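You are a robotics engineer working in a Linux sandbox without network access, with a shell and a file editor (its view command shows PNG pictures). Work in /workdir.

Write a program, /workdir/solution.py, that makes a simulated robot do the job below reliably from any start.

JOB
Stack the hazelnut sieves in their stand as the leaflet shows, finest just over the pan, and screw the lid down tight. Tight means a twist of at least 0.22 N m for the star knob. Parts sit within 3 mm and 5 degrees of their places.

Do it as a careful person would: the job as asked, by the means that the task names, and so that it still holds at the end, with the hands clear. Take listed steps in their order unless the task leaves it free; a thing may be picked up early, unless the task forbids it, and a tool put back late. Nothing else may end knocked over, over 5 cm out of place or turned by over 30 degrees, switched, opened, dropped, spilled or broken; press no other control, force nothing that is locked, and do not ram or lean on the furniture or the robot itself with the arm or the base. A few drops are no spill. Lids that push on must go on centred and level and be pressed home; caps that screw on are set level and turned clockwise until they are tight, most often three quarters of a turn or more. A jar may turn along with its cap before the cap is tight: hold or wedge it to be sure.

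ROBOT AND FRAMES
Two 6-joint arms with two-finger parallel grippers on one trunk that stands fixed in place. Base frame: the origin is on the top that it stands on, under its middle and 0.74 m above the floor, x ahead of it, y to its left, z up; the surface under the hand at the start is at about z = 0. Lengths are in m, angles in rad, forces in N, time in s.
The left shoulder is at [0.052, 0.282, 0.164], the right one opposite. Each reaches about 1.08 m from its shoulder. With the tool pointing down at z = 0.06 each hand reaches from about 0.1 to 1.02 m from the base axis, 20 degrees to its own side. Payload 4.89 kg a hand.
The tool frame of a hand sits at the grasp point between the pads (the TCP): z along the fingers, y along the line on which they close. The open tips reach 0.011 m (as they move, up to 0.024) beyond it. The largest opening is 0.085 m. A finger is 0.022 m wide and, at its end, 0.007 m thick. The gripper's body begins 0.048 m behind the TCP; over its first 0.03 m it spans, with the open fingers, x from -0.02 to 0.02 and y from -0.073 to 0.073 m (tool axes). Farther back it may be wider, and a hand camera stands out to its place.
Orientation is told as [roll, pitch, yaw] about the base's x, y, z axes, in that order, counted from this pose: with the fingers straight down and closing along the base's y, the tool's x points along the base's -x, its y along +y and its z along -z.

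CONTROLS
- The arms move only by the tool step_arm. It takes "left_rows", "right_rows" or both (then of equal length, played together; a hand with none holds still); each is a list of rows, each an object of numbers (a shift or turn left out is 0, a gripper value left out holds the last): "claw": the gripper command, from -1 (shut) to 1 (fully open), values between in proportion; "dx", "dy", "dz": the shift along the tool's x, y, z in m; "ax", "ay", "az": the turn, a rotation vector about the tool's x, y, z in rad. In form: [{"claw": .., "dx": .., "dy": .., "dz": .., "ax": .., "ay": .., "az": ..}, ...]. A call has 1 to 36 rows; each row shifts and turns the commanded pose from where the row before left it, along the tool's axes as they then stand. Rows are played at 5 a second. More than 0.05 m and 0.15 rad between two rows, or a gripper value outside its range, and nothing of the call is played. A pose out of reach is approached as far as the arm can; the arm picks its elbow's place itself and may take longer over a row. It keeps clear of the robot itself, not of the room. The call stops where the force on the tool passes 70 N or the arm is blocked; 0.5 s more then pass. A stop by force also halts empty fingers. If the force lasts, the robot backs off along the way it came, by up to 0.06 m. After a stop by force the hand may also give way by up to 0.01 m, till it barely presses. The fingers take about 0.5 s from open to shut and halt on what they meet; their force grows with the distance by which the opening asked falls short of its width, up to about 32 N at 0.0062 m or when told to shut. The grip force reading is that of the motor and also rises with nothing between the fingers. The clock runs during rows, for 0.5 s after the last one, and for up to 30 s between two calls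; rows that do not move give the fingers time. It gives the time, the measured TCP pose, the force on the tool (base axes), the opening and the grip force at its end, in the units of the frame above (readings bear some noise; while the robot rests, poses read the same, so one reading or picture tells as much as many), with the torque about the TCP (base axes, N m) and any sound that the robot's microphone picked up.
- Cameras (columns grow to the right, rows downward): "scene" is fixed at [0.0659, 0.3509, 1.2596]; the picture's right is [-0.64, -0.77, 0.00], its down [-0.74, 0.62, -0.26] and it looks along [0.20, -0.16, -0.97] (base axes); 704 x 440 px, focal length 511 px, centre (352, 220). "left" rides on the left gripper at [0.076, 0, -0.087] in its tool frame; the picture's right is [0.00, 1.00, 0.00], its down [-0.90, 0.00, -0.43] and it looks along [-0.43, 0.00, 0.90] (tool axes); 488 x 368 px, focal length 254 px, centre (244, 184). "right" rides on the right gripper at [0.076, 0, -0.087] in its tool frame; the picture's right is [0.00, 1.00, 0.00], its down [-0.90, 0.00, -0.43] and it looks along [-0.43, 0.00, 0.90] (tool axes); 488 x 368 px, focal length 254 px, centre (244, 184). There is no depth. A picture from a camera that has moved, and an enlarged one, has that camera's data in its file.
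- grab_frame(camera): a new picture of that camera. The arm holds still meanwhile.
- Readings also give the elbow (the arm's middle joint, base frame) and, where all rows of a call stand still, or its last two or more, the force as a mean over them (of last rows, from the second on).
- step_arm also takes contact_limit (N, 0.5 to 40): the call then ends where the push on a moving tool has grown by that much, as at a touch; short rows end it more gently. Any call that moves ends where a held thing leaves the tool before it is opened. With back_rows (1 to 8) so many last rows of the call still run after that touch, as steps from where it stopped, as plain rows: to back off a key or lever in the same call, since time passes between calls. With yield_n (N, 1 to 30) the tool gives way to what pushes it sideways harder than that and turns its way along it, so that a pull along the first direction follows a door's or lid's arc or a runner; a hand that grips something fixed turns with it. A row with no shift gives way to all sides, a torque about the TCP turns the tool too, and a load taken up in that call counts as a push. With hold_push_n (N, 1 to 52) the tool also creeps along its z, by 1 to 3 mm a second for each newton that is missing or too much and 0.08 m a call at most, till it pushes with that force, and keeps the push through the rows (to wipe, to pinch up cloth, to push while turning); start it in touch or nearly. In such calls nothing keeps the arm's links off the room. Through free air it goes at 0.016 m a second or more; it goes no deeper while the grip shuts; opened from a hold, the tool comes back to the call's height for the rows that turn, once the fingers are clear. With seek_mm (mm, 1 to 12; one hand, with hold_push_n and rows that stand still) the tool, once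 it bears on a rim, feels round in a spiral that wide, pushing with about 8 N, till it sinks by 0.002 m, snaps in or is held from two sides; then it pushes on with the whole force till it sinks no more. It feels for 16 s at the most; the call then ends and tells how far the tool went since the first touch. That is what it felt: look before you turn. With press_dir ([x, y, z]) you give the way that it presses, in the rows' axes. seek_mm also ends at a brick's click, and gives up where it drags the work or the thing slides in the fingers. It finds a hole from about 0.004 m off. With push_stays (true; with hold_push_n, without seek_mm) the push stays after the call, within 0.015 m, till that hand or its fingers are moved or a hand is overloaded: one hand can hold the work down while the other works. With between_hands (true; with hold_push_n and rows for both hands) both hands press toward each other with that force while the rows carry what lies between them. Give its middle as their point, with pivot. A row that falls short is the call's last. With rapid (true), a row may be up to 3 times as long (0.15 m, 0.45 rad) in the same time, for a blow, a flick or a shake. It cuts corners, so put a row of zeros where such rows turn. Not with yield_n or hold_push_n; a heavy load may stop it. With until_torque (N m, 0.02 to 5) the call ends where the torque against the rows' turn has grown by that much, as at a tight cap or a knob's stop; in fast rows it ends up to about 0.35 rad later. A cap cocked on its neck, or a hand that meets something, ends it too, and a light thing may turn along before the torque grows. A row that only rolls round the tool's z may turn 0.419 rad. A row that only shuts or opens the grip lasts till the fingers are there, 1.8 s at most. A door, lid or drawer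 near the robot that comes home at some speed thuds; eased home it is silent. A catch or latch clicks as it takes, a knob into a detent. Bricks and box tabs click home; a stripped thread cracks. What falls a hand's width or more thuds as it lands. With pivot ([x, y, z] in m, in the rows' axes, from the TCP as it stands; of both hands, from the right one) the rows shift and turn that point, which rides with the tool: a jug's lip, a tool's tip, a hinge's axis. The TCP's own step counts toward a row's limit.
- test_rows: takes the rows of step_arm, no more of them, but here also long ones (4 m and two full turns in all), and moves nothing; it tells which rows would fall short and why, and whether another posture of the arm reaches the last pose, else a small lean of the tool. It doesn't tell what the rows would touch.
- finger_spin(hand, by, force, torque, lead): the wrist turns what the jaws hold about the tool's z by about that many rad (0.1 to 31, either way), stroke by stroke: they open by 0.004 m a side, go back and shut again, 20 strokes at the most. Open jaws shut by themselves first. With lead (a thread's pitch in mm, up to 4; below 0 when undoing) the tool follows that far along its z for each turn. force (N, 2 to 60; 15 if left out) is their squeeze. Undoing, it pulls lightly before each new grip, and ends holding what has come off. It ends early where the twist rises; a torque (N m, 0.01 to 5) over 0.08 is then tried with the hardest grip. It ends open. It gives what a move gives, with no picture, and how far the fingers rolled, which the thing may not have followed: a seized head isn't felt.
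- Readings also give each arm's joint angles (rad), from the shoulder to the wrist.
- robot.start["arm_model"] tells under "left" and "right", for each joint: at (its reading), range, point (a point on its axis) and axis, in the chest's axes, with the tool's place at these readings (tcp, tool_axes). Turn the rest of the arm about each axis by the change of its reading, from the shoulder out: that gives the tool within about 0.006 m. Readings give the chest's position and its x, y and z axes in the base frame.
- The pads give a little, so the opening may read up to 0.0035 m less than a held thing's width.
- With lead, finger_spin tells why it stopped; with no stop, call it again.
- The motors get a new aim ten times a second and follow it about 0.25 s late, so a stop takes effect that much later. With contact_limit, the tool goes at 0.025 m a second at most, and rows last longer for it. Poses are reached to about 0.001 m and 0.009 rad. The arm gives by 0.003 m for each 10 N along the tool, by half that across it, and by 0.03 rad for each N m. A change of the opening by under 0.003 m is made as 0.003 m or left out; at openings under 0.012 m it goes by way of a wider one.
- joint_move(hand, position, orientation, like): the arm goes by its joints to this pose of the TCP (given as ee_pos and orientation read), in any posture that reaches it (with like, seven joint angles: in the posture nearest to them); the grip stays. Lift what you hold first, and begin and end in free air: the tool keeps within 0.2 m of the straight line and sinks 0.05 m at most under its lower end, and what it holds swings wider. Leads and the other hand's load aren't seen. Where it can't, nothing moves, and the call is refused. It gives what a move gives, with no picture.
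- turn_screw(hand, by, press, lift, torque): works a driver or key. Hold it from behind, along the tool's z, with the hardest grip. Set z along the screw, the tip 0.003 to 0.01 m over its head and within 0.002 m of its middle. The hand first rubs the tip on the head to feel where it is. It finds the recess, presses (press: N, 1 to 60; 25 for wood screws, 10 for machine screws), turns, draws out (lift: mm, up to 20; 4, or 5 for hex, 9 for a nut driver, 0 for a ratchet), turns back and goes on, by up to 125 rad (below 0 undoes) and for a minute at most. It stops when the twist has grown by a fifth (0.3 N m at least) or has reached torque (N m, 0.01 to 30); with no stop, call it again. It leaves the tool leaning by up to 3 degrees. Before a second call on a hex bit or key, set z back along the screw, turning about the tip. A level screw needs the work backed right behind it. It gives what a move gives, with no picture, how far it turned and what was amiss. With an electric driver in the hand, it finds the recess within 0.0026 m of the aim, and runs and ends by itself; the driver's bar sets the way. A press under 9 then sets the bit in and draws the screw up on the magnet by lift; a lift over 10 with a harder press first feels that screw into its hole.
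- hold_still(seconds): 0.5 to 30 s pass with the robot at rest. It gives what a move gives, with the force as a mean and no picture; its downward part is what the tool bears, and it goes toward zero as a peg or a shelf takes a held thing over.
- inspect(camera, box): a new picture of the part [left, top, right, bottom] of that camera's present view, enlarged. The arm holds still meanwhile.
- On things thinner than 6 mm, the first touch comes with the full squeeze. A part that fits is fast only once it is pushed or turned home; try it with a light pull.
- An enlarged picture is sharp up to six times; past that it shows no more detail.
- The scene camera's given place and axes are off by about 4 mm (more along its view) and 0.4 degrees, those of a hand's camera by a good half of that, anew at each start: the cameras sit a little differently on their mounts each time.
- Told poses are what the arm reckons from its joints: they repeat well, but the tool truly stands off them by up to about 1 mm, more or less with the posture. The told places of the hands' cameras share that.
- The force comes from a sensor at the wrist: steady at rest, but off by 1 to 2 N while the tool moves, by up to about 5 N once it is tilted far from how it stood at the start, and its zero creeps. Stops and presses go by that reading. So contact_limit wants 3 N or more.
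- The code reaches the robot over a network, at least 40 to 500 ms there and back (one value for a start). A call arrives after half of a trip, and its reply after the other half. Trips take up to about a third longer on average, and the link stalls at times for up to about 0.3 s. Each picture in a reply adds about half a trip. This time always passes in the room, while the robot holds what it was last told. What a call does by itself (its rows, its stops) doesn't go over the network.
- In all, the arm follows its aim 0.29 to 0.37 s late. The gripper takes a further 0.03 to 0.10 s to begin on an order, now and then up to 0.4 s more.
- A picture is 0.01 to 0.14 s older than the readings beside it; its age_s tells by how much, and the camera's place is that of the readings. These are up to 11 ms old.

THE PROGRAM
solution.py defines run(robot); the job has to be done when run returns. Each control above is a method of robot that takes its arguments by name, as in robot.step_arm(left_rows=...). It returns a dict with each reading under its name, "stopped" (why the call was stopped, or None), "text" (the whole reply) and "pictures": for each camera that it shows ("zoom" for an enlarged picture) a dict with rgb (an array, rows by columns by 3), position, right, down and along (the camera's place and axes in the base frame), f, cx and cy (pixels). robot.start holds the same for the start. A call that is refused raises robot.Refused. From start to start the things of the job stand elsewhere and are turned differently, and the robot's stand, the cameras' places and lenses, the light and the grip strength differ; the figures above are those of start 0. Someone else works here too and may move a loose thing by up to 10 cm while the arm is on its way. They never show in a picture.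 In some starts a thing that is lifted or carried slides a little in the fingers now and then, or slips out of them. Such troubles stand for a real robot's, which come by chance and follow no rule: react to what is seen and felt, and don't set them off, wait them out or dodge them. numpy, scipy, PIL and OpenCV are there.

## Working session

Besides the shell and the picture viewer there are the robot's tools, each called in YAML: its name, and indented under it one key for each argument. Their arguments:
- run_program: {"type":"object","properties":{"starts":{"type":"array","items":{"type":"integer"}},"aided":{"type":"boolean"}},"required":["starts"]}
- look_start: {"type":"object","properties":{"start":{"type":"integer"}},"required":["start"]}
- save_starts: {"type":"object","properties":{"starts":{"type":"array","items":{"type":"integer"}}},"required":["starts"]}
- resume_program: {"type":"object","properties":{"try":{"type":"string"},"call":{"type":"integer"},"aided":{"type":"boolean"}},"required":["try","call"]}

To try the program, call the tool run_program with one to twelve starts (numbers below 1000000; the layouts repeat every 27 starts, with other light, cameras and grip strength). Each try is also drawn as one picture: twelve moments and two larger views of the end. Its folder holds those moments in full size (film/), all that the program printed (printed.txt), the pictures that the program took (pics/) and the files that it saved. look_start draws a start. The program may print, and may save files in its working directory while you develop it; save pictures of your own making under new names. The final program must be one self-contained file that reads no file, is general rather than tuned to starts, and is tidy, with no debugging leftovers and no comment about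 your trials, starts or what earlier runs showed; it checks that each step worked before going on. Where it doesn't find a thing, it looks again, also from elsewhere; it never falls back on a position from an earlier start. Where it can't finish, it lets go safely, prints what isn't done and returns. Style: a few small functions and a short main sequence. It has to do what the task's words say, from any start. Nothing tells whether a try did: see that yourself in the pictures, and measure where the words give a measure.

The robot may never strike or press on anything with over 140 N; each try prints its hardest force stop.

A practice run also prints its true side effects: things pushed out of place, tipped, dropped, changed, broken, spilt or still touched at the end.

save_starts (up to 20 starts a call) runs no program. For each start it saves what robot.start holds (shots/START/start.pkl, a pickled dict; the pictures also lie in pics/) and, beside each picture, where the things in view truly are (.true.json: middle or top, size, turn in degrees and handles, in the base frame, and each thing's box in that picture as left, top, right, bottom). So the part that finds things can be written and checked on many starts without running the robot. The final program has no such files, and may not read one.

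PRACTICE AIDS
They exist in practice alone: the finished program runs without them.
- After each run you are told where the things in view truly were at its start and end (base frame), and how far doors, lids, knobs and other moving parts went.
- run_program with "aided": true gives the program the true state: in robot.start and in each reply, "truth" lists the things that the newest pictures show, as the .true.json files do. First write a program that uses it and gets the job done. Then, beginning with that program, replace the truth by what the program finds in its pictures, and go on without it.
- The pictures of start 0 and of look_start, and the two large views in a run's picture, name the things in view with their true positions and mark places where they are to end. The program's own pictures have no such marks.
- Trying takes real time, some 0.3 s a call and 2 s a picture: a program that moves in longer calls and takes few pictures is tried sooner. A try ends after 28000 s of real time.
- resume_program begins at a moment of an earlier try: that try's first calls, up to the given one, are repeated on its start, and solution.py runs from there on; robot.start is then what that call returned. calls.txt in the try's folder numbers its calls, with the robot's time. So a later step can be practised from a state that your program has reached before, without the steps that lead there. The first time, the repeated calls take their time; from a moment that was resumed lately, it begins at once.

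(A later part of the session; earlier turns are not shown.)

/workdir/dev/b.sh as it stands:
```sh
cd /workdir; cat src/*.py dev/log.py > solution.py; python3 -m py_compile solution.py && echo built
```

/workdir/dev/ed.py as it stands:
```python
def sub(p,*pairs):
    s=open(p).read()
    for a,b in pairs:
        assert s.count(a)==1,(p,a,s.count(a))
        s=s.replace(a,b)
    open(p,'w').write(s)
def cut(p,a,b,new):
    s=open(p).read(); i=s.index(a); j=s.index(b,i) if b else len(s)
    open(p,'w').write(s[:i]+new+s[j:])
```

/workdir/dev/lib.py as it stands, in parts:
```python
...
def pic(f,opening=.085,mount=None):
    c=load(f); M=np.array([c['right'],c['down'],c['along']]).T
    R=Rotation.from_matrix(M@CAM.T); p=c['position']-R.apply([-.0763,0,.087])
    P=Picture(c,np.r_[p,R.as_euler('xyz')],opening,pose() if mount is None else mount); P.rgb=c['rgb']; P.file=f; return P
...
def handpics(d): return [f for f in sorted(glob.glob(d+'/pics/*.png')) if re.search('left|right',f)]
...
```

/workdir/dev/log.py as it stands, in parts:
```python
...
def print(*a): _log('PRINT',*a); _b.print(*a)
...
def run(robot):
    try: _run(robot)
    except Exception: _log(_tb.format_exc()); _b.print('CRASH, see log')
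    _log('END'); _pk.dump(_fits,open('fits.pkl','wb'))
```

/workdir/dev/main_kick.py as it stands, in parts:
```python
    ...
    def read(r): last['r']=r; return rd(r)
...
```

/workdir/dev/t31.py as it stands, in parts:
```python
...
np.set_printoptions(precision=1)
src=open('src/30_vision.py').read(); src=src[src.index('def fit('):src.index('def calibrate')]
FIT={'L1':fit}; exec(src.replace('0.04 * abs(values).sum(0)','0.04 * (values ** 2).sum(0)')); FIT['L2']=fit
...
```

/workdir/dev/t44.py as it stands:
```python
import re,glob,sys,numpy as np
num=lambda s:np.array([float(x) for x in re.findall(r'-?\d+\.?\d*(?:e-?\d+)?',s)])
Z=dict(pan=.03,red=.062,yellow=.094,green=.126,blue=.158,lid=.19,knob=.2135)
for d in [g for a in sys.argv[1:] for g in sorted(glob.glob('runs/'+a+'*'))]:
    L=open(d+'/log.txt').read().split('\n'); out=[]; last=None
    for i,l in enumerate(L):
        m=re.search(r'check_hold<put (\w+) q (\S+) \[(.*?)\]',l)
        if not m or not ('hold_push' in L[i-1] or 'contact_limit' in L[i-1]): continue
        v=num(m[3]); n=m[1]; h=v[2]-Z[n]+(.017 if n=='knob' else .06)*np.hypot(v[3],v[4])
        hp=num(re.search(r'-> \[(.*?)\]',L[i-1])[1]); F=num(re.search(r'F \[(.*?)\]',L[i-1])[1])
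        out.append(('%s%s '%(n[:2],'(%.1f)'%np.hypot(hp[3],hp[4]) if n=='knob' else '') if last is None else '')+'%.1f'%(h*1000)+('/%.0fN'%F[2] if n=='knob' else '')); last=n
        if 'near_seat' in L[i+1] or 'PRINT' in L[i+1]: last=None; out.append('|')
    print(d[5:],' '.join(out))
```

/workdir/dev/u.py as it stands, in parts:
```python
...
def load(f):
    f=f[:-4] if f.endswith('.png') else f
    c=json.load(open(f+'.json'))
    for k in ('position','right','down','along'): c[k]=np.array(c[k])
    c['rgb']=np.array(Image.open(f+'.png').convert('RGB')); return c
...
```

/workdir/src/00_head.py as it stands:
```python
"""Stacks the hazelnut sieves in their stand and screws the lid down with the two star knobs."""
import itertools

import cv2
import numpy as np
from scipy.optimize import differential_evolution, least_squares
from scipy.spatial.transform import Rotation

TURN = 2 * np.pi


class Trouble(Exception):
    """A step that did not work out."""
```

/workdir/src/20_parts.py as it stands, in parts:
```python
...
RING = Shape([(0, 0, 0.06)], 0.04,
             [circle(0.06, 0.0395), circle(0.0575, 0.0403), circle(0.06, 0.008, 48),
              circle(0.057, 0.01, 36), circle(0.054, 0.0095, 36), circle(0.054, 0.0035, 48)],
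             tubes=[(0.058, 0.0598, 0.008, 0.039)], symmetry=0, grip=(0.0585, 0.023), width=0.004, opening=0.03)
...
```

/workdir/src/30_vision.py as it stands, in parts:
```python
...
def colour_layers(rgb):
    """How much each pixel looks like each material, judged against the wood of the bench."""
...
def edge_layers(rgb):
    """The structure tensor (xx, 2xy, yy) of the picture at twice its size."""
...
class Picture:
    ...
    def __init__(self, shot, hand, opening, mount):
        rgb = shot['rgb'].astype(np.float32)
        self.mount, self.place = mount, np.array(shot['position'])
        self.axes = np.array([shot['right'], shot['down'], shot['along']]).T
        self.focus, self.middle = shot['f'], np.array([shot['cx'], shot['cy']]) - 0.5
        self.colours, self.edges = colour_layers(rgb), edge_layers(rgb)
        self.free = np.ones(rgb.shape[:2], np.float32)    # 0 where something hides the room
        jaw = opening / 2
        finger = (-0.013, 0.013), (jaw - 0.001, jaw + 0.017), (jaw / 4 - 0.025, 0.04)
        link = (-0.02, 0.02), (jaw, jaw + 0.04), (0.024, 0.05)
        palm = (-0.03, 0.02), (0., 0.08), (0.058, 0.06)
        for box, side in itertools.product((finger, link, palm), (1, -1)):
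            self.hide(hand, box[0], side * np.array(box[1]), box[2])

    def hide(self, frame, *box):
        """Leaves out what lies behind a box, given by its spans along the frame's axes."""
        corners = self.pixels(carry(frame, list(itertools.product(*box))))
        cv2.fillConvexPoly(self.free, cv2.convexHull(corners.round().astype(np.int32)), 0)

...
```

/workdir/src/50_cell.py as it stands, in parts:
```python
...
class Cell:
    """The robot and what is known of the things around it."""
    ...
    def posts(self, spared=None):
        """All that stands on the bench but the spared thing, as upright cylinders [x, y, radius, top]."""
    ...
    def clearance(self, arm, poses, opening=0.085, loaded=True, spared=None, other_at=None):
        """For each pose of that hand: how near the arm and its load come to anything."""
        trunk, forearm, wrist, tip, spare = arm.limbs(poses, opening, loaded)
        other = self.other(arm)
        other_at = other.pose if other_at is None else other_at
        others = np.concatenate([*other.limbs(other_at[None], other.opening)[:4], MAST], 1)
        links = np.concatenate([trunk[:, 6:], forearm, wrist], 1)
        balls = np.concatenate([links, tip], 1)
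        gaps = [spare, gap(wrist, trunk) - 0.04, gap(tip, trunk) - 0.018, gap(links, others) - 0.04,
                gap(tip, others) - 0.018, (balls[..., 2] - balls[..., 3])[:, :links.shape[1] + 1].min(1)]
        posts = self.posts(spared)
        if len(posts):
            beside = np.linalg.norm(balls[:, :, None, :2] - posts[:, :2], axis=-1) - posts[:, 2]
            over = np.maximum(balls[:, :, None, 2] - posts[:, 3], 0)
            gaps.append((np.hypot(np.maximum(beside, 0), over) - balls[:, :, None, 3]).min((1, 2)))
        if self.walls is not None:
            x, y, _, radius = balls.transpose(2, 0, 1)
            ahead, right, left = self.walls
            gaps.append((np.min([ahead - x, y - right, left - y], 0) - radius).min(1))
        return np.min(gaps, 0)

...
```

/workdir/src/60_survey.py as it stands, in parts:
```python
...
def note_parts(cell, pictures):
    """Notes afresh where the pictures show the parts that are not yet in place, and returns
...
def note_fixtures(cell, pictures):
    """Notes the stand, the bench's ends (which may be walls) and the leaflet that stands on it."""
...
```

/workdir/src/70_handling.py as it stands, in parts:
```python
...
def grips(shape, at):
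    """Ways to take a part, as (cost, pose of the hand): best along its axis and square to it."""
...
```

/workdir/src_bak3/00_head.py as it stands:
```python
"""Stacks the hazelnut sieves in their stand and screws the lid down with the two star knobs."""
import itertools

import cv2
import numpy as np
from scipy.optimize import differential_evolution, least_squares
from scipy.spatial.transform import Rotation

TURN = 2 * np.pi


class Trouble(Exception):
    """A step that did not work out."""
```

run_program:
  starts: [212,213,214,215,216,217,218,219,220,221,222,223]

```text
start 212: the program ran to its end; ended at 804 s after 297 calls; force stops 0; side effects: none; picture: runs/049_start212/film.png
truly, at the start (base frame, m): sieve pan middle [0.496, -0.349, 0.02], turned 62.0 degrees; red sieve middle [0.639, -0.117, 0.02], turned 5.0 degrees; yellow sieve middle [0.25, 0.426, 0.02], turned -164.0 degrees; green sieve middle [0.327, -0.21, 0.02], turned 99.0 degrees; blue sieve middle [0.218, -0.028, 0.02], turned -19.0 degrees; sieve lid middle [0.299, 0.243, 0.019], turned 25.0 degrees; star knob middle [0.323, -0.393, 0.01], turned -102.0 degrees; star knob middle [0.413, -0.085, 0.01], turned -23.0 degrees; leaflet middle [0.675, 0.389, 0.133], turned -96.0 degrees
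truly, at the end (base frame, m): sieve pan middle [0.38, 0.07, 0.05], turned 133.0 degrees; red sieve middle [0.38, 0.07, 0.082], turned 52.0 degrees; yellow sieve middle [0.38, 0.07, 0.114], turned 58.0 degrees; green sieve middle [0.38, 0.07, 0.146], turned 39.0 degrees; blue sieve middle [0.38, 0.07, 0.178], turned -17.0 degrees; sieve lid middle [0.38, 0.07, 0.209], turned 90.0 degrees; star knob middle [0.38, -0.008, 0.216], turned -92.0 degrees; star knob middle [0.38, 0.148, 0.216], turned -113.0 degrees; leaflet middle [0.675, 0.389, 0.133], turned -96.0 degrees
The sieves are stacked and the lid is tight.

start 213: the program ran to its end; ended at 833 s after 311 calls; force stops 0; side effects: none; picture: runs/049_start213/film.png
truly, at the start (base frame, m): sieve pan middle [0.513, -0.409, 0.02], turned 141.0 degrees; red sieve middle [0.209, -0.291, 0.02], turned -163.0 degrees; yellow sieve middle [0.463, 0.332, 0.02], turned -60.0 degrees; green sieve middle [0.229, -0.518, 0.02], turned 137.0 degrees; blue sieve middle [0.228, 0.141, 0.02], turned -58.0 degrees; sieve lid middle [0.461, 0.121, 0.019], turned -85.0 degrees; star knob middle [0.499, -0.212, 0.01], turned 19.0 degrees; star knob middle [0.409, -0.578, 0.01], turned 126.0 degrees; leaflet middle [0.694, 0.199, 0.133], turned -94.0 degrees
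truly, at the end (base frame, m): sieve pan middle [0.38, -0.13, 0.05], turned -157.0 degrees; red sieve middle [0.379, -0.13, 0.082], turned -76.0 degrees; yellow sieve middle [0.379, -0.13, 0.114], turned -134.0 degrees; green sieve middle [0.379, -0.129, 0.146], turned -71.0 degrees; blue sieve middle [0.379, -0.129, 0.178], turned -74.0 degrees; sieve lid middle [0.379, -0.129, 0.209], turned -90.0 degrees; star knob middle [0.38, -0.208, 0.216], turned -2.0 degrees; star knob middle [0.38, -0.052, 0.216], turned 178.0 degrees; leaflet middle [0.694, 0.199, 0.133], turned -94.0 degrees
The sieves are stacked and the lid is tight.

start 214: the program ran to its end; ended at 778 s after 295 calls; force stops 0; side effects: none; picture: runs/049_start214/film.png
truly, at the start (base frame, m): sieve pan middle [0.471, -0.291, 0.02], turned -158.0 degrees; red sieve middle [0.516, -0.098, 0.02], turned 176.0 degrees; yellow sieve middle [0.349, 0.424, 0.02], turned 18.0 degrees; green sieve middle [0.255, -0.253, 0.02], turned 72.0 degrees; blue sieve middle [0.139, 0.085, 0.02], turned 114.0 degrees; sieve lid middle [0.416, 0.208, 0.019], turned -103.0 degrees; star knob middle [0.205, -0.135, 0.01], turned 53.0 degrees; leaflet middle [0.648, 0.298, 0.133], turned -94.0 degrees
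truly, at the end (base frame, m): sieve pan middle [0.33, -0.03, 0.05], turned -96.0 degrees; red sieve middle [0.33, -0.031, 0.082], turned -123.0 degrees; yellow sieve middle [0.33, -0.031, 0.114], turned -73.0 degrees; green sieve middle [0.33, -0.03, 0.146], turned 148.0 degrees; blue sieve middle [0.33, -0.03, 0.178], turned 98.0 degrees; sieve lid middle [0.329, -0.029, 0.209], turned -90.0 degrees; star knob middle [0.33, 0.048, 0.216], turned 4.0 degrees; leaflet middle [0.648, 0.298, 0.133], turned -94.0 degrees
The sieves are stacked and the lid is tight.

start 215: the program did not end by itself; ended at 142 s after 69 calls; force stops 0; side effects: none; picture: runs/049_start215/film.png
truly, at the start (base frame, m): sieve pan middle [0.631, -0.09, 0.02], turned 149.0 degrees; red sieve middle [0.618, 0.134, 0.02], turned -79.0 degrees; yellow sieve middle [0.269, 0.336, 0.02], turned -80.0 degrees; green sieve middle [0.186, -0.1, 0.02], turned 141.0 degrees; blue sieve middle [0.247, 0.146, 0.02], turned 47.0 degrees; sieve lid middle [0.369, 0.534, 0.019], turned 157.0 degrees; star knob middle [0.356, -0.054, 0.01], turned 29.0 degrees; star knob middle [0.337, -0.293, 0.01], turned 130.0 degrees; leaflet middle [0.622, 0.564, 0.133], turned -91.0 degrees
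truly, at the end (base frame, m): sieve pan middle [0.381, 0.17, 0.05], turned 15.0 degrees; red sieve middle [0.618, 0.134, 0.02], turned -79.0 degrees; yellow sieve middle [0.269, 0.336, 0.02], turned -80.0 degrees; green sieve middle [0.186, -0.1, 0.02], turned 141.0 degrees; blue sieve middle [0.247, 0.146, 0.02], turned 47.0 degrees; sieve lid middle [0.369, 0.534, 0.019], turned 157.0 degrees; star knob middle [0.356, -0.054, 0.01], turned 29.0 degrees; star knob middle [0.337, -0.293, 0.01], turned 130.0 degrees; leaflet middle [0.622, 0.564, 0.133], turned -91.0 degrees

start 216: the program ran to its end; ended at 822 s after 297 calls; force stops 0; side effects: none; picture: runs/049_start216/film.png
truly, at the start (base frame, m): sieve pan middle [0.574, -0.33, 0.02], turned -96.0 degrees; red sieve middle [0.582, -0.018, 0.02], turned -130.0 degrees; yellow sieve middle [0.373, 0.525, 0.02], turned 171.0 degrees; green sieve middle [0.236, -0.158, 0.02], turned -18.0 degrees; blue sieve middle [0.201, 0.294, 0.02], turned -142.0 degrees; sieve lid middle [0.501, 0.282, 0.019], turned -92.0 degrees; star knob middle [0.289, -0.374, 0.01], turned 140.0 degrees; star knob middle [0.441, -0.333, 0.01], turned 149.0 degrees
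truly, at the end (base frame, m): sieve pan middle [0.38, 0.07, 0.05], turned -24.0 degrees; red sieve middle [0.38, 0.07, 0.082], turned -130.0 degrees; yellow sieve middle [0.38, 0.071, 0.114], turned 67.0 degrees; green sieve middle [0.38, 0.071, 0.146], turned -123.0 degrees; blue sieve middle [0.38, 0.071, 0.178], turned 158.0 degrees; sieve lid middle [0.379, 0.071, 0.209], turned -90.0 degrees; star knob middle [0.38, 0.148, 0.216], turned 120.0 degrees; star knob middle [0.38, -0.008, 0.216], turned -171.0 degrees; leaflet middle [0.703, 0.456, 0.133], turned -92.0 degrees
The sieves are stacked and the lid is tight.

start 217: the program did not end by itself; ended at 138 s after 69 calls; force stops 0; side effects: none; picture: runs/049_start217/film.png
truly, at the start (base frame, m): sieve pan middle [0.386, -0.251, 0.02], turned 176.0 degrees; red sieve middle [0.587, -0.186, 0.02], turned -32.0 degrees; yellow sieve middle [0.476, 0.435, 0.02], turned 87.0 degrees; green sieve middle [0.124, -0.149, 0.02], turned -24.0 degrees; blue sieve middle [0.275, 0.253, 0.02], turned 127.0 degrees; sieve lid middle [0.468, 0.205, 0.019], turned -86.0 degrees; star knob middle [0.35, -0.477, 0.01], turned 150.0 degrees; star knob middle [0.219, -0.006, 0.01], turned 22.0 degrees; leaflet middle [0.7, 0.217, 0.133], turned -93.0 degrees
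truly, at the end (base frame, m): sieve pan middle [0.38, -0.03, 0.05], turned -139.0 degrees; red sieve middle [0.587, -0.186, 0.02], turned -32.0 degrees; yellow sieve middle [0.476, 0.435, 0.02], turned 87.0 degrees; green sieve middle [0.124, -0.149, 0.02], turned -24.0 degrees; blue sieve middle [0.275, 0.253, 0.02], turned 127.0 degrees; sieve lid middle [0.468, 0.205, 0.019], turned -86.0 degrees; star knob middle [0.35, -0.477, 0.01], turned 150.0 degrees; star knob middle [0.219, -0.006, 0.01], turned 22.0 degrees; leaflet middle [0.7, 0.217, 0.133], turned -93.0 degrees

start 218: the program ran to its end; ended at 819 s after 295 calls; force stops 0; side effects: none; picture: runs/049_start218/film.png
truly, at the start (base frame, m): sieve pan middle [0.411, -0.39, 0.02], turned -28.0 degrees; red sieve middle [0.476, -0.195, 0.02], turned 134.0 degrees; yellow sieve middle [0.411, 0.426, 0.02], turned -166.0 degrees; green sieve middle [0.206, -0.349, 0.02], turned 62.0 degrees; blue sieve middle [0.13, 0.121, 0.02], turned 144.0 degrees; sieve lid middle [0.409, 0.221, 0.019], turned 94.0 degrees; star knob middle [0.204, -0.142, 0.01], turned 22.0 degrees; star knob middle [0.26, -0.519, 0.01], turned -146.0 degrees; leaflet middle [0.661, 0.3, 0.133], turned -91.0 degrees
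truly, at the end (base frame, m): sieve pan middle [0.33, -0.03, 0.05], turned 46.0 degrees; red sieve middle [0.329, -0.03, 0.082], turned -166.0 degrees; yellow sieve middle [0.329, -0.03, 0.114], turned -121.0 degrees; green sieve middle [0.329, -0.029, 0.146], turned 2.0 degrees; blue sieve middle [0.329, -0.029, 0.178], turned 172.0 degrees; sieve lid middle [0.33, -0.029, 0.209], turned 90.0 degrees; star knob middle [0.33, 0.048, 0.216], turned 8.0 degrees; star knob middle [0.33, -0.108, 0.216], turned -100.0 degrees; leaflet middle [0.661, 0.3, 0.133], turned -91.0 degrees
The sieves are stacked and the lid is tight.

start 219: the program ran to its end; ended at 879 s after 323 calls; force stops 0; side effects: none; picture: runs/049_start219/film.png
truly, at the start (base frame, m): sieve pan middle [0.417, -0.563, 0.02], turned -7.0 degrees; red sieve middle [0.651, -0.251, 0.02], turned 111.0 degrees; yellow sieve middle [0.242, 0.289, 0.02], turned -94.0 degrees; green sieve middle [0.352, -0.361, 0.02], turned -68.0 degrees; blue sieve middle [0.166, -0.07, 0.02], turned 12.0 degrees; sieve lid middle [0.488, 0.149, 0.019], turned -83.0 degrees; star knob middle [0.21, -0.432, 0.01], turned 55.0 degrees; star knob middle [0.166, -0.53, 0.01], turned -38.0 degrees
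truly, at the end (base frame, m): sieve pan middle [0.38, -0.13, 0.05], turned 98.0 degrees; red sieve middle [0.38, -0.13, 0.082], turned 170.0 degrees; yellow sieve middle [0.379, -0.13, 0.114], turned -169.0 degrees; green sieve middle [0.379, -0.13, 0.146], turned -142.0 degrees; blue sieve middle [0.38, -0.13, 0.178], turned -4.0 degrees; sieve lid middle [0.38, -0.129, 0.209], turned -90.0 degrees; star knob middle [0.38, -0.052, 0.216], turned 48.0 degrees; star knob middle [0.38, -0.208, 0.216], turned -7.0 degrees; leaflet middle [0.695, 0.2, 0.133], turned -94.0 degrees
Trouble at step 5: it is not where it was.
The sieves are stacked and the lid is tight.

start 220: the program ran to its end; ended at 911 s after 329 calls; force stops 0; side effects: none; picture: runs/049_start220/film.png
truly, at the start (base frame, m): sieve pan middle [0.524, -0.065, 0.02], turned -103.0 degrees; red sieve middle [0.271, -0.292, 0.02], turned 70.0 degrees; yellow sieve middle [0.406, 0.683, 0.02], turned -153.0 degrees; green sieve middle [0.235, -0.048, 0.02], turned -81.0 degrees; blue sieve middle [0.573, 0.119, 0.02], turned 53.0 degrees; sieve lid middle [0.392, 0.41, 0.019], turned 162.0 degrees; star knob middle [0.266, 0.186, 0.01], turned 15.0 degrees; star knob middle [0.441, -0.207, 0.01], turned -50.0 degrees; leaflet middle [0.659, 0.494, 0.133], turned -86.0 degrees
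truly, at the end (base frame, m): sieve pan middle [0.38, 0.17, 0.05], turned -58.0 degrees; red sieve middle [0.38, 0.17, 0.082], turned 56.0 degrees; yellow sieve middle [0.38, 0.17, 0.114], turned 88.0 degrees; green sieve middle [0.381, 0.17, 0.146], turned -22.0 degrees; blue sieve middle [0.381, 0.17, 0.178], turned 68.0 degrees; sieve lid middle [0.381, 0.17, 0.209], turned 90.0 degrees; star knob middle [0.38, 0.248, 0.216], turned -50.0 degrees; star knob middle [0.38, 0.092, 0.216], turned -32.0 degrees; leaflet middle [0.659, 0.494, 0.133], turned -86.0 degrees
Trouble at step 4: it is not where it was.
The sieves are stacked and the lid is tight.

start 221: the program ran to its end; ended at 795 s after 293 calls; force stops 0; side effects: none; picture: runs/049_start221/film.png
truly, at the start (base frame, m): sieve pan middle [0.378, -0.38, 0.02], turned -10.0 degrees; red sieve middle [0.601, 0.048, 0.02], turned 161.0 degrees; yellow sieve middle [0.369, 0.521, 0.02], turned -143.0 degrees; green sieve middle [0.233, -0.06, 0.02], turned 123.0 degrees; blue sieve middle [0.174, 0.167, 0.02], turned -80.0 degrees; sieve lid middle [0.483, 0.315, 0.019], turned -72.0 degrees; star knob middle [0.371, -0.102, 0.01], turned 49.0 degrees; star knob middle [0.42, -0.255, 0.01], turned 78.0 degrees; leaflet middle [0.7, 0.496, 0.133], turned -93.0 degrees
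truly, at the end (base frame, m): sieve pan middle [0.381, 0.12, 0.05], turned 65.0 degrees; red sieve middle [0.381, 0.119, 0.082], turned -142.0 degrees; yellow sieve middle [0.38, 0.12, 0.114], turned 113.0 degrees; green sieve middle [0.38, 0.12, 0.146], turned 64.0 degrees; blue sieve middle [0.38, 0.119, 0.178], turned -79.0 degrees; sieve lid middle [0.38, 0.12, 0.209], turned -90.0 degrees; star knob middle [0.38, 0.198, 0.216], turned 66.0 degrees; star knob middle [0.38, 0.042, 0.216], turned 82.0 degrees; leaflet middle [0.7, 0.496, 0.133], turned -93.0 degrees
The sieves are stacked and the lid is tight.

start 222: the program ran to its end; ended at 936 s after 328 calls; force stops 0; side effects: none; picture: runs/049_start222/film.png
truly, at the start (base frame, m): sieve pan middle [0.421, -0.326, 0.02], turned 4.0 degrees; red sieve middle [0.601, -0.195, 0.02], turned -99.0 degrees; yellow sieve middle [0.446, 0.473, 0.02], turned 147.0 degrees; green sieve middle [0.251, -0.114, 0.02], turned 29.0 degrees; blue sieve middle [0.188, 0.074, 0.02], turned -118.0 degrees; sieve lid middle [0.428, 0.207, 0.019], turned -175.0 degrees; star knob middle [0.259, -0.286, 0.01], turned -11.0 degrees
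truly, at the end (base frame, m): sieve pan middle [0.38, 0.02, 0.05], turned 85.0 degrees; red sieve middle [0.381, 0.021, 0.082], turned -38.0 degrees; yellow sieve middle [0.381, 0.02, 0.114], turned 28.0 degrees; green sieve middle [0.381, 0.02, 0.146], turned -63.0 degrees; blue sieve middle [0.38, 0.02, 0.178], turned -103.0 degrees; sieve lid middle [0.38, 0.02, 0.209], turned -90.0 degrees; star knob middle [0.38, 0.098, 0.216], turned 68.0 degrees; star knob middle [0.38, -0.058, 0.216], turned -48.0 degrees
Trouble at step 3: it has slipped out of the fingers.
The sieves are stacked and the lid is tight.

start 223: the program ran to its end; ended at 823 s after 323 calls; force stops 0; side effects: none; picture: runs/049_start223/film.png
truly, at the start (base frame, m): sieve pan middle [0.445, -0.354, 0.02], turned -173.0 degrees; red sieve middle [0.598, -0.039, 0.02], turned -135.0 degrees; yellow sieve middle [0.334, 0.367, 0.02], turned 180.0 degrees; green sieve middle [0.187, -0.233, 0.02], turned 85.0 degrees; blue sieve middle [0.185, 0.0, 0.02], turned -138.0 degrees; sieve lid middle [0.466, 0.181, 0.019], turned -110.0 degrees; star knob middle [0.419, -0.201, 0.01], turned 8.0 degrees; star knob middle [0.326, -0.23, 0.01], turned 98.0 degrees
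truly, at the end (base frame, m): sieve pan middle [0.379, -0.03, 0.05], turned -111.0 degrees; red sieve middle [0.38, -0.03, 0.082], turned -104.0 degrees; yellow sieve middle [0.379, -0.03, 0.114], turned 88.0 degrees; green sieve middle [0.379, -0.029, 0.146], turned 146.0 degrees; blue sieve middle [0.38, -0.03, 0.178], turned -138.0 degrees; sieve lid middle [0.38, -0.03, 0.209], turned -90.0 degrees; star knob middle [0.38, -0.108, 0.216], turned -48.0 degrees; star knob middle [0.38, 0.048, 0.216], turned 65.0 degrees; leaflet middle [0.699, 0.31, 0.133], turned -86.0 degrees
Trouble at step 7: it is not where it was.
The sieves are stacked and the lid is tight.
```

```bash
cd /workdir && python3 dev/t44.py 049
```

```text
049_start212 pa -0.7 | re -0.1 | ye 0.6 | gr -0.6 | bl -0.4 | li 0.1 | kn(0.0) -0.9/1N | kn(0.2) -1.2/1N |
049_start213 pa 0.6 | re 1.4 | ye -0.2 | gr -0.6 | bl 0.1 | li 0.5 | kn(0.0) -1.0/1N | kn(0.2) -1.2/-1N |
049_start214 pa -0.4 | re -0.6 | ye -0.2 | gr -0.8 | bl 0.0 | li -0.0 | kn(0.0) -0.3/0N | kn(0.6) -0.5/-0N |
049_start215 pa -0.6 |
049_start216 pa -0.3 | re -0.2 | ye -0.8 | gr -0.4 | bl 0.0 | li -0.1 | kn(0.2) 0.2/1N | kn(0.0) -0.3/2N |
049_start217 pa -1.1 |
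049_start218 pa -0.6 | re -0.3 | ye -0.7 | gr -0.0 | bl 0.5 | li 0.4 | kn(0.0) -0.1/1N | kn(0.4) 0.0/1N |
049_start219 pa -1.4 | re -0.3 | ye 0.1 | gr -0.0 | bl -0.7 | li 0.1 | kn(0.6) 0.5/1N | kn(0.5) -2.8/1N |
049_start220 pa -0.7 | re -1.3 | ye 0.1 | gr -0.8 | bl -1.0 | li 4.6 0.4 | kn(0.0) 0.7/0N | kn(0.0) -0.3/1N |
049_start221 pa -0.8 | re -0.9 | ye -0.1 | gr -0.4 | bl -0.1 | li 0.1 | kn(0.0) -0.4/5N | kn(0.0) -0.4/1N |
049_start222 pa 0.3 | re 0.2 | ye -0.7 | gr 0.6 | bl -0.7 | li 0.1 | kn(0.6) -0.3/-2N | kn(0.2) 0.1/1N |
049_start223 pa -0.4 | re -0.7 | ye -0.6 | gr -0.2 | bl 1.3 | li 0.2 | kn(0.2) 0.2/1N | kn(0.0) 0.9/0N |
```

```bash
cd /workdir && for s in 215 217; do echo == $s; ls runs/049_start$s; cat runs/049_start$s/printed.txt; tail -12 runs/049_start$s/log.txt | cut -c1-220; tail -8 runs/049_start$s/calls.txt; done; free -m; df -h /workdir /tmp | cat; du -sh runs
```

```text
== 215
calls.txt
film
film.png
log.txt
pics
printed.txt
solution.py
 110.3     right {'contact_limit': 8} -> [ 0.6023 -0.0393  0.0363  0.     -0.004   0.522 ] op 0.0300 F [ 0.8 -0.1  0.2]   
 110.3   fit#15 take<fetch pan q 0.63 [ 0.6313 -0.0912  0.      0.      0.      0.    ] d [ 0.2 -0.5  0.   0.   0.   0. ] op 0.0300
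 112.3   fit#16 check_hold<take pan q 0.74 [ 0.6327 -0.0904 -0.0005  0.0008 -0.0001  0.    ] d [ 1.6  0.3 -0.5  0.8 -0.1  0. ] op 0.0040
 114.6   fit#17 check_hold<fetch pan q 0.80 [ 0.6328 -0.0904  0.0684  0.0047  0.0059  0.    ] d [ 1.8  0.4 -0.7  3.1  2.6  0. ] op 0.0040
 122.5 approach right [ 0.4374  0.1544  0.067  -0.004  -0.0047 -1.837 ]
 122.5   fit#18 check_hold<put pan q 0.82 [ 0.3797  0.1682  0.2622 -0.0011  0.001  -2.356 ] d [-0.7 -2.6 -1.4  1.6  0.3 -0. ] op 0.0040
 125.3   fit#19 check_hold<put pan q 0.86 [ 0.3799  0.1691  0.0641  0.0035  0.001  -2.365 ] d [-0.6 -2.5 -1.6  3.1  1.8  0. ] op 0.0040
 129.7     right {'contact_limit': 4} -> [ 0.4374  0.1554  0.0793 -0.005  -0.009  -1.834 ] op 0.0040 F [ 0.2 -0.5 -1. ]   
 133.6     right {'contact_limit': 3} -> [ 0.437   0.1556  0.0665 -0.005  -0.007  -1.834 ] op 0.0040 F [ 0.  -0.4  0.8] stopped in row 16 (right hand): the force on the tool change  
 137.3     right {'hold_push_n': 6, 'press_dir': [0.01, 0.0, 1.0], 'yield_n': 1.5} -> [ 0.437   0.1554  0.0664 -0.005  -0.005  -1.834 ] op 0.0040 F [-0.7 -0.5  4.2]   
 137.3   fit#20 check_hold<put pan q 0.78 [ 0.3794  0.1685  0.029  -0.0016 -0.0069 -2.356 ] d [-0.7 -2.8 -0.7  2.2 -3.5  0. ] op 0.0040
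 141.6   fit#21 near_seat<do_step pan q 0.86 [ 0.38    0.1686  0.0291  0.0034 -0.0135 -0.0029] d [  0.3  -0.3  -0.9   3.4 -13.5  -0. ] op 0.0300
62 127.2 s step_arm
63 129.7 s step_arm
64 133.6 s step_arm
65 137.3 s step_arm
66 137.5 s grab_frame
67 140.3 s step_arm
68 141.6 s step_arm
69 141.9 s grab_frame
== 217
calls.txt
film
film.png
log.txt
pics
printed.txt
solution.py
 108.7     right {'contact_limit': 8} -> [ 0.3578 -0.2011  0.0356 -0.003  -0.004   0.527 ] op 0.0304 F [ 0.3 -0.4  0.3]   
 108.7   fit#15 take<fetch pan q 0.68 [ 0.3864 -0.2518  0.      0.      0.      0.    ] d [ 0.2 -0.3  0.   0.   0.   0. ] op 0.0304
 110.7   fit#16 check_hold<take pan q 0.70 [ 0.3872 -0.2509 -0.0002  0.0056 -0.0009  0.    ] d [ 1.   0.7 -0.2  5.6 -0.9  0. ] op 0.0027
 113.0   fit#17 check_hold<fetch pan q 0.74 [ 0.387  -0.2511  0.069   0.0064  0.0019  0.    ] d [ 1.   0.2 -0.2  4.8 -1.3  0. ] op 0.0023
 118.0 approach right [ 0.3236 -0.0157  0.0656 -0.0065 -0.0004  1.3081]
 118.0   fit#18 check_hold<put pan q 0.74 [ 0.3804 -0.0313  0.2638 -0.0022  0.0015  0.782 ] d [ 0.1  0.3 -0.3  5.   1.   0. ] op 0.0023
 120.9   fit#19 check_hold<put pan q 0.86 [ 0.3802 -0.0307  0.0651 -0.0006  0.0031  0.782 ] d [ 0.4  0.2 -0.1  5.6  4.4 -0. ] op 0.0027
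 125.5     right {'contact_limit': 4} -> [ 0.3237 -0.0153  0.0775 -0.012  -0.007   1.307 ] op 0.0023 F [ 0.1  0.1 -1.1]   
 129.3     right {'contact_limit': 3} -> [ 0.3242 -0.015   0.0655 -0.012  -0.005   1.307 ] op 0.0023 F [ 0.  -0.4  0.9] stopped in row 15 (right hand): the force on the tool change  
 133.1     right {'hold_push_n': 6, 'press_dir': [0.0, 0.01, 1.0], 'yield_n': 1.5} -> [ 0.3243 -0.0149  0.0655 -0.009  -0.005   1.307 ] op 0.0023 F [ 0.2 -0.8  3.2]   
 133.1   fit#20 check_hold<put pan q 0.77 [ 0.3813 -0.0304  0.0285 -0.0059 -0.0014  0.782 ] d [ 0.9  0.2 -1.6 -1.2  2.5 -0. ] op 0.0023
 137.6   fit#21 near_seat<do_step pan q 0.87 [ 0.381  -0.0303  0.0287  0.0004  0.0009 -0.0023] d [ 0.9  0.3 -1.3  0.4  0.9 -0. ] op 0.0300
62 123.0 s step_arm
63 125.5 s step_arm
64 129.3 s step_arm
65 133.1 s step_arm
66 133.4 s grab_frame
67 136.2 s step_arm
68 137.6 s step_arm
69 137.9 s grab_frame
               total        used        free      shared  buff/cache   available
Mem:            3984         377        3477          13         365        3607
Swap:              0           0           0
Filesystem      Size  Used Avail Use% Mounted on
/dev/vda        252G  6.2G   75G   8% /
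/dev/vda        252G  6.2G   75G   8% /
3.5G	runs
```

```bash
cd /workdir && cat > dev/t58.py <<'EOF'
import resource,pickle,time,glob,warnings; warnings.simplefilter('ignore')
def rss(t): print(t,resource.getrusage(0).ru_maxrss//1024,'MB','%.1f s'%time.process_time())
exec(open('dev/lib.py').read())
for f in sorted(glob.glob('src/[4-8]*.py')): exec(open(f).read())
rss('import')
class R: pass
robot=R(); robot.start=pickle.load(open('shots/1/start.pkl','rb')); cell=Cell(robot); rss('cell')
ps=[pic(f) for f in handpics('runs/049_start217')[2:6]]; rss('pictures')
note_fixtures(cell,ps); rss('fixtures'); note_parts(cell,ps); rss('parts'); print(len(cell.posts()))
del ps
poses=np.array([p for _,p in grips(RING,cell.loose['red'][0])]); c=cell.clearance(cell.arms[1],poses); rss('clearance'); print(c.sum())
c=cell.clearance(cell.arms[1],poses); rss('clearance')
EOF
python3 dev/t58.py
cat > /tmp/e4.py <<'EOF'
exec(open('dev/ed.py').read())
sub('src/50_cell.py',('''come to anything."""
''','''come to anything."""
        if len(poses) > 40:    # by halves, to spare memory
            return np.concatenate([self.clearance(arm, half, opening, loaded, spared, other_at)
                                   for half in np.array_split(poses, 2)])
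'''))
sub('src/00_head.py',("import itertools\n","import itertools\nfrom functools import cached_property\n"))
sub('src/30_vision.py',("""        rgb = shot['rgb'].astype(np.float32)
        self.mount, self.place = mount, np.array(shot['position'])
""","""        self.rgb, self.mount, self.place = shot['rgb'], mount, np.array(shot['position'])
"""),("""        self.colours, self.edges = colour_layers(rgb), edge_layers(rgb)
        self.free = np.ones(rgb.shape[:2], np.float32) ""","""        self.free = np.ones(self.rgb.shape[:2], np.float32) """),
("""    def hide(self, frame, *box):""","""    @cached_property
    def colours(self):
        return colour_layers(self.rgb.astype(np.float32))

    @cached_property
    def edges(self):
        return edge_layers(self.rgb.astype(np.float32))

    def hide(self, frame, *box):"""))
EOF
python3 /tmp/e4.py; echo; python3 dev/t58.py
```

```text
import 97 MB 0.6 s
cell 98 MB 0.6 s
pictures 229 MB 1.2 s
fixtures 231 MB 3.1 s
parts 231 MB 5.9 s
180
clearance 431 MB 6.5 s
-78.34786515135487
clearance 431 MB 6.9 s

import 97 MB 0.6 s
cell 98 MB 0.6 s
pictures 105 MB 0.7 s
fixtures 212 MB 3.0 s
parts 212 MB 5.9 s
180
clearance 212 MB 6.3 s
-78.34786515135487
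clearance 212 MB 6.6 s
```

```bash
cd /workdir && sed -i "s/_log('END');/_log('END',__import__('resource').getrusage(0).ru_maxrss\/\/1024,'MB');/" dev/log.py && sh dev/b.sh && rm -rf runs/0[0-2]*/pics runs/0[0-2]*/film
```

```text
built
```

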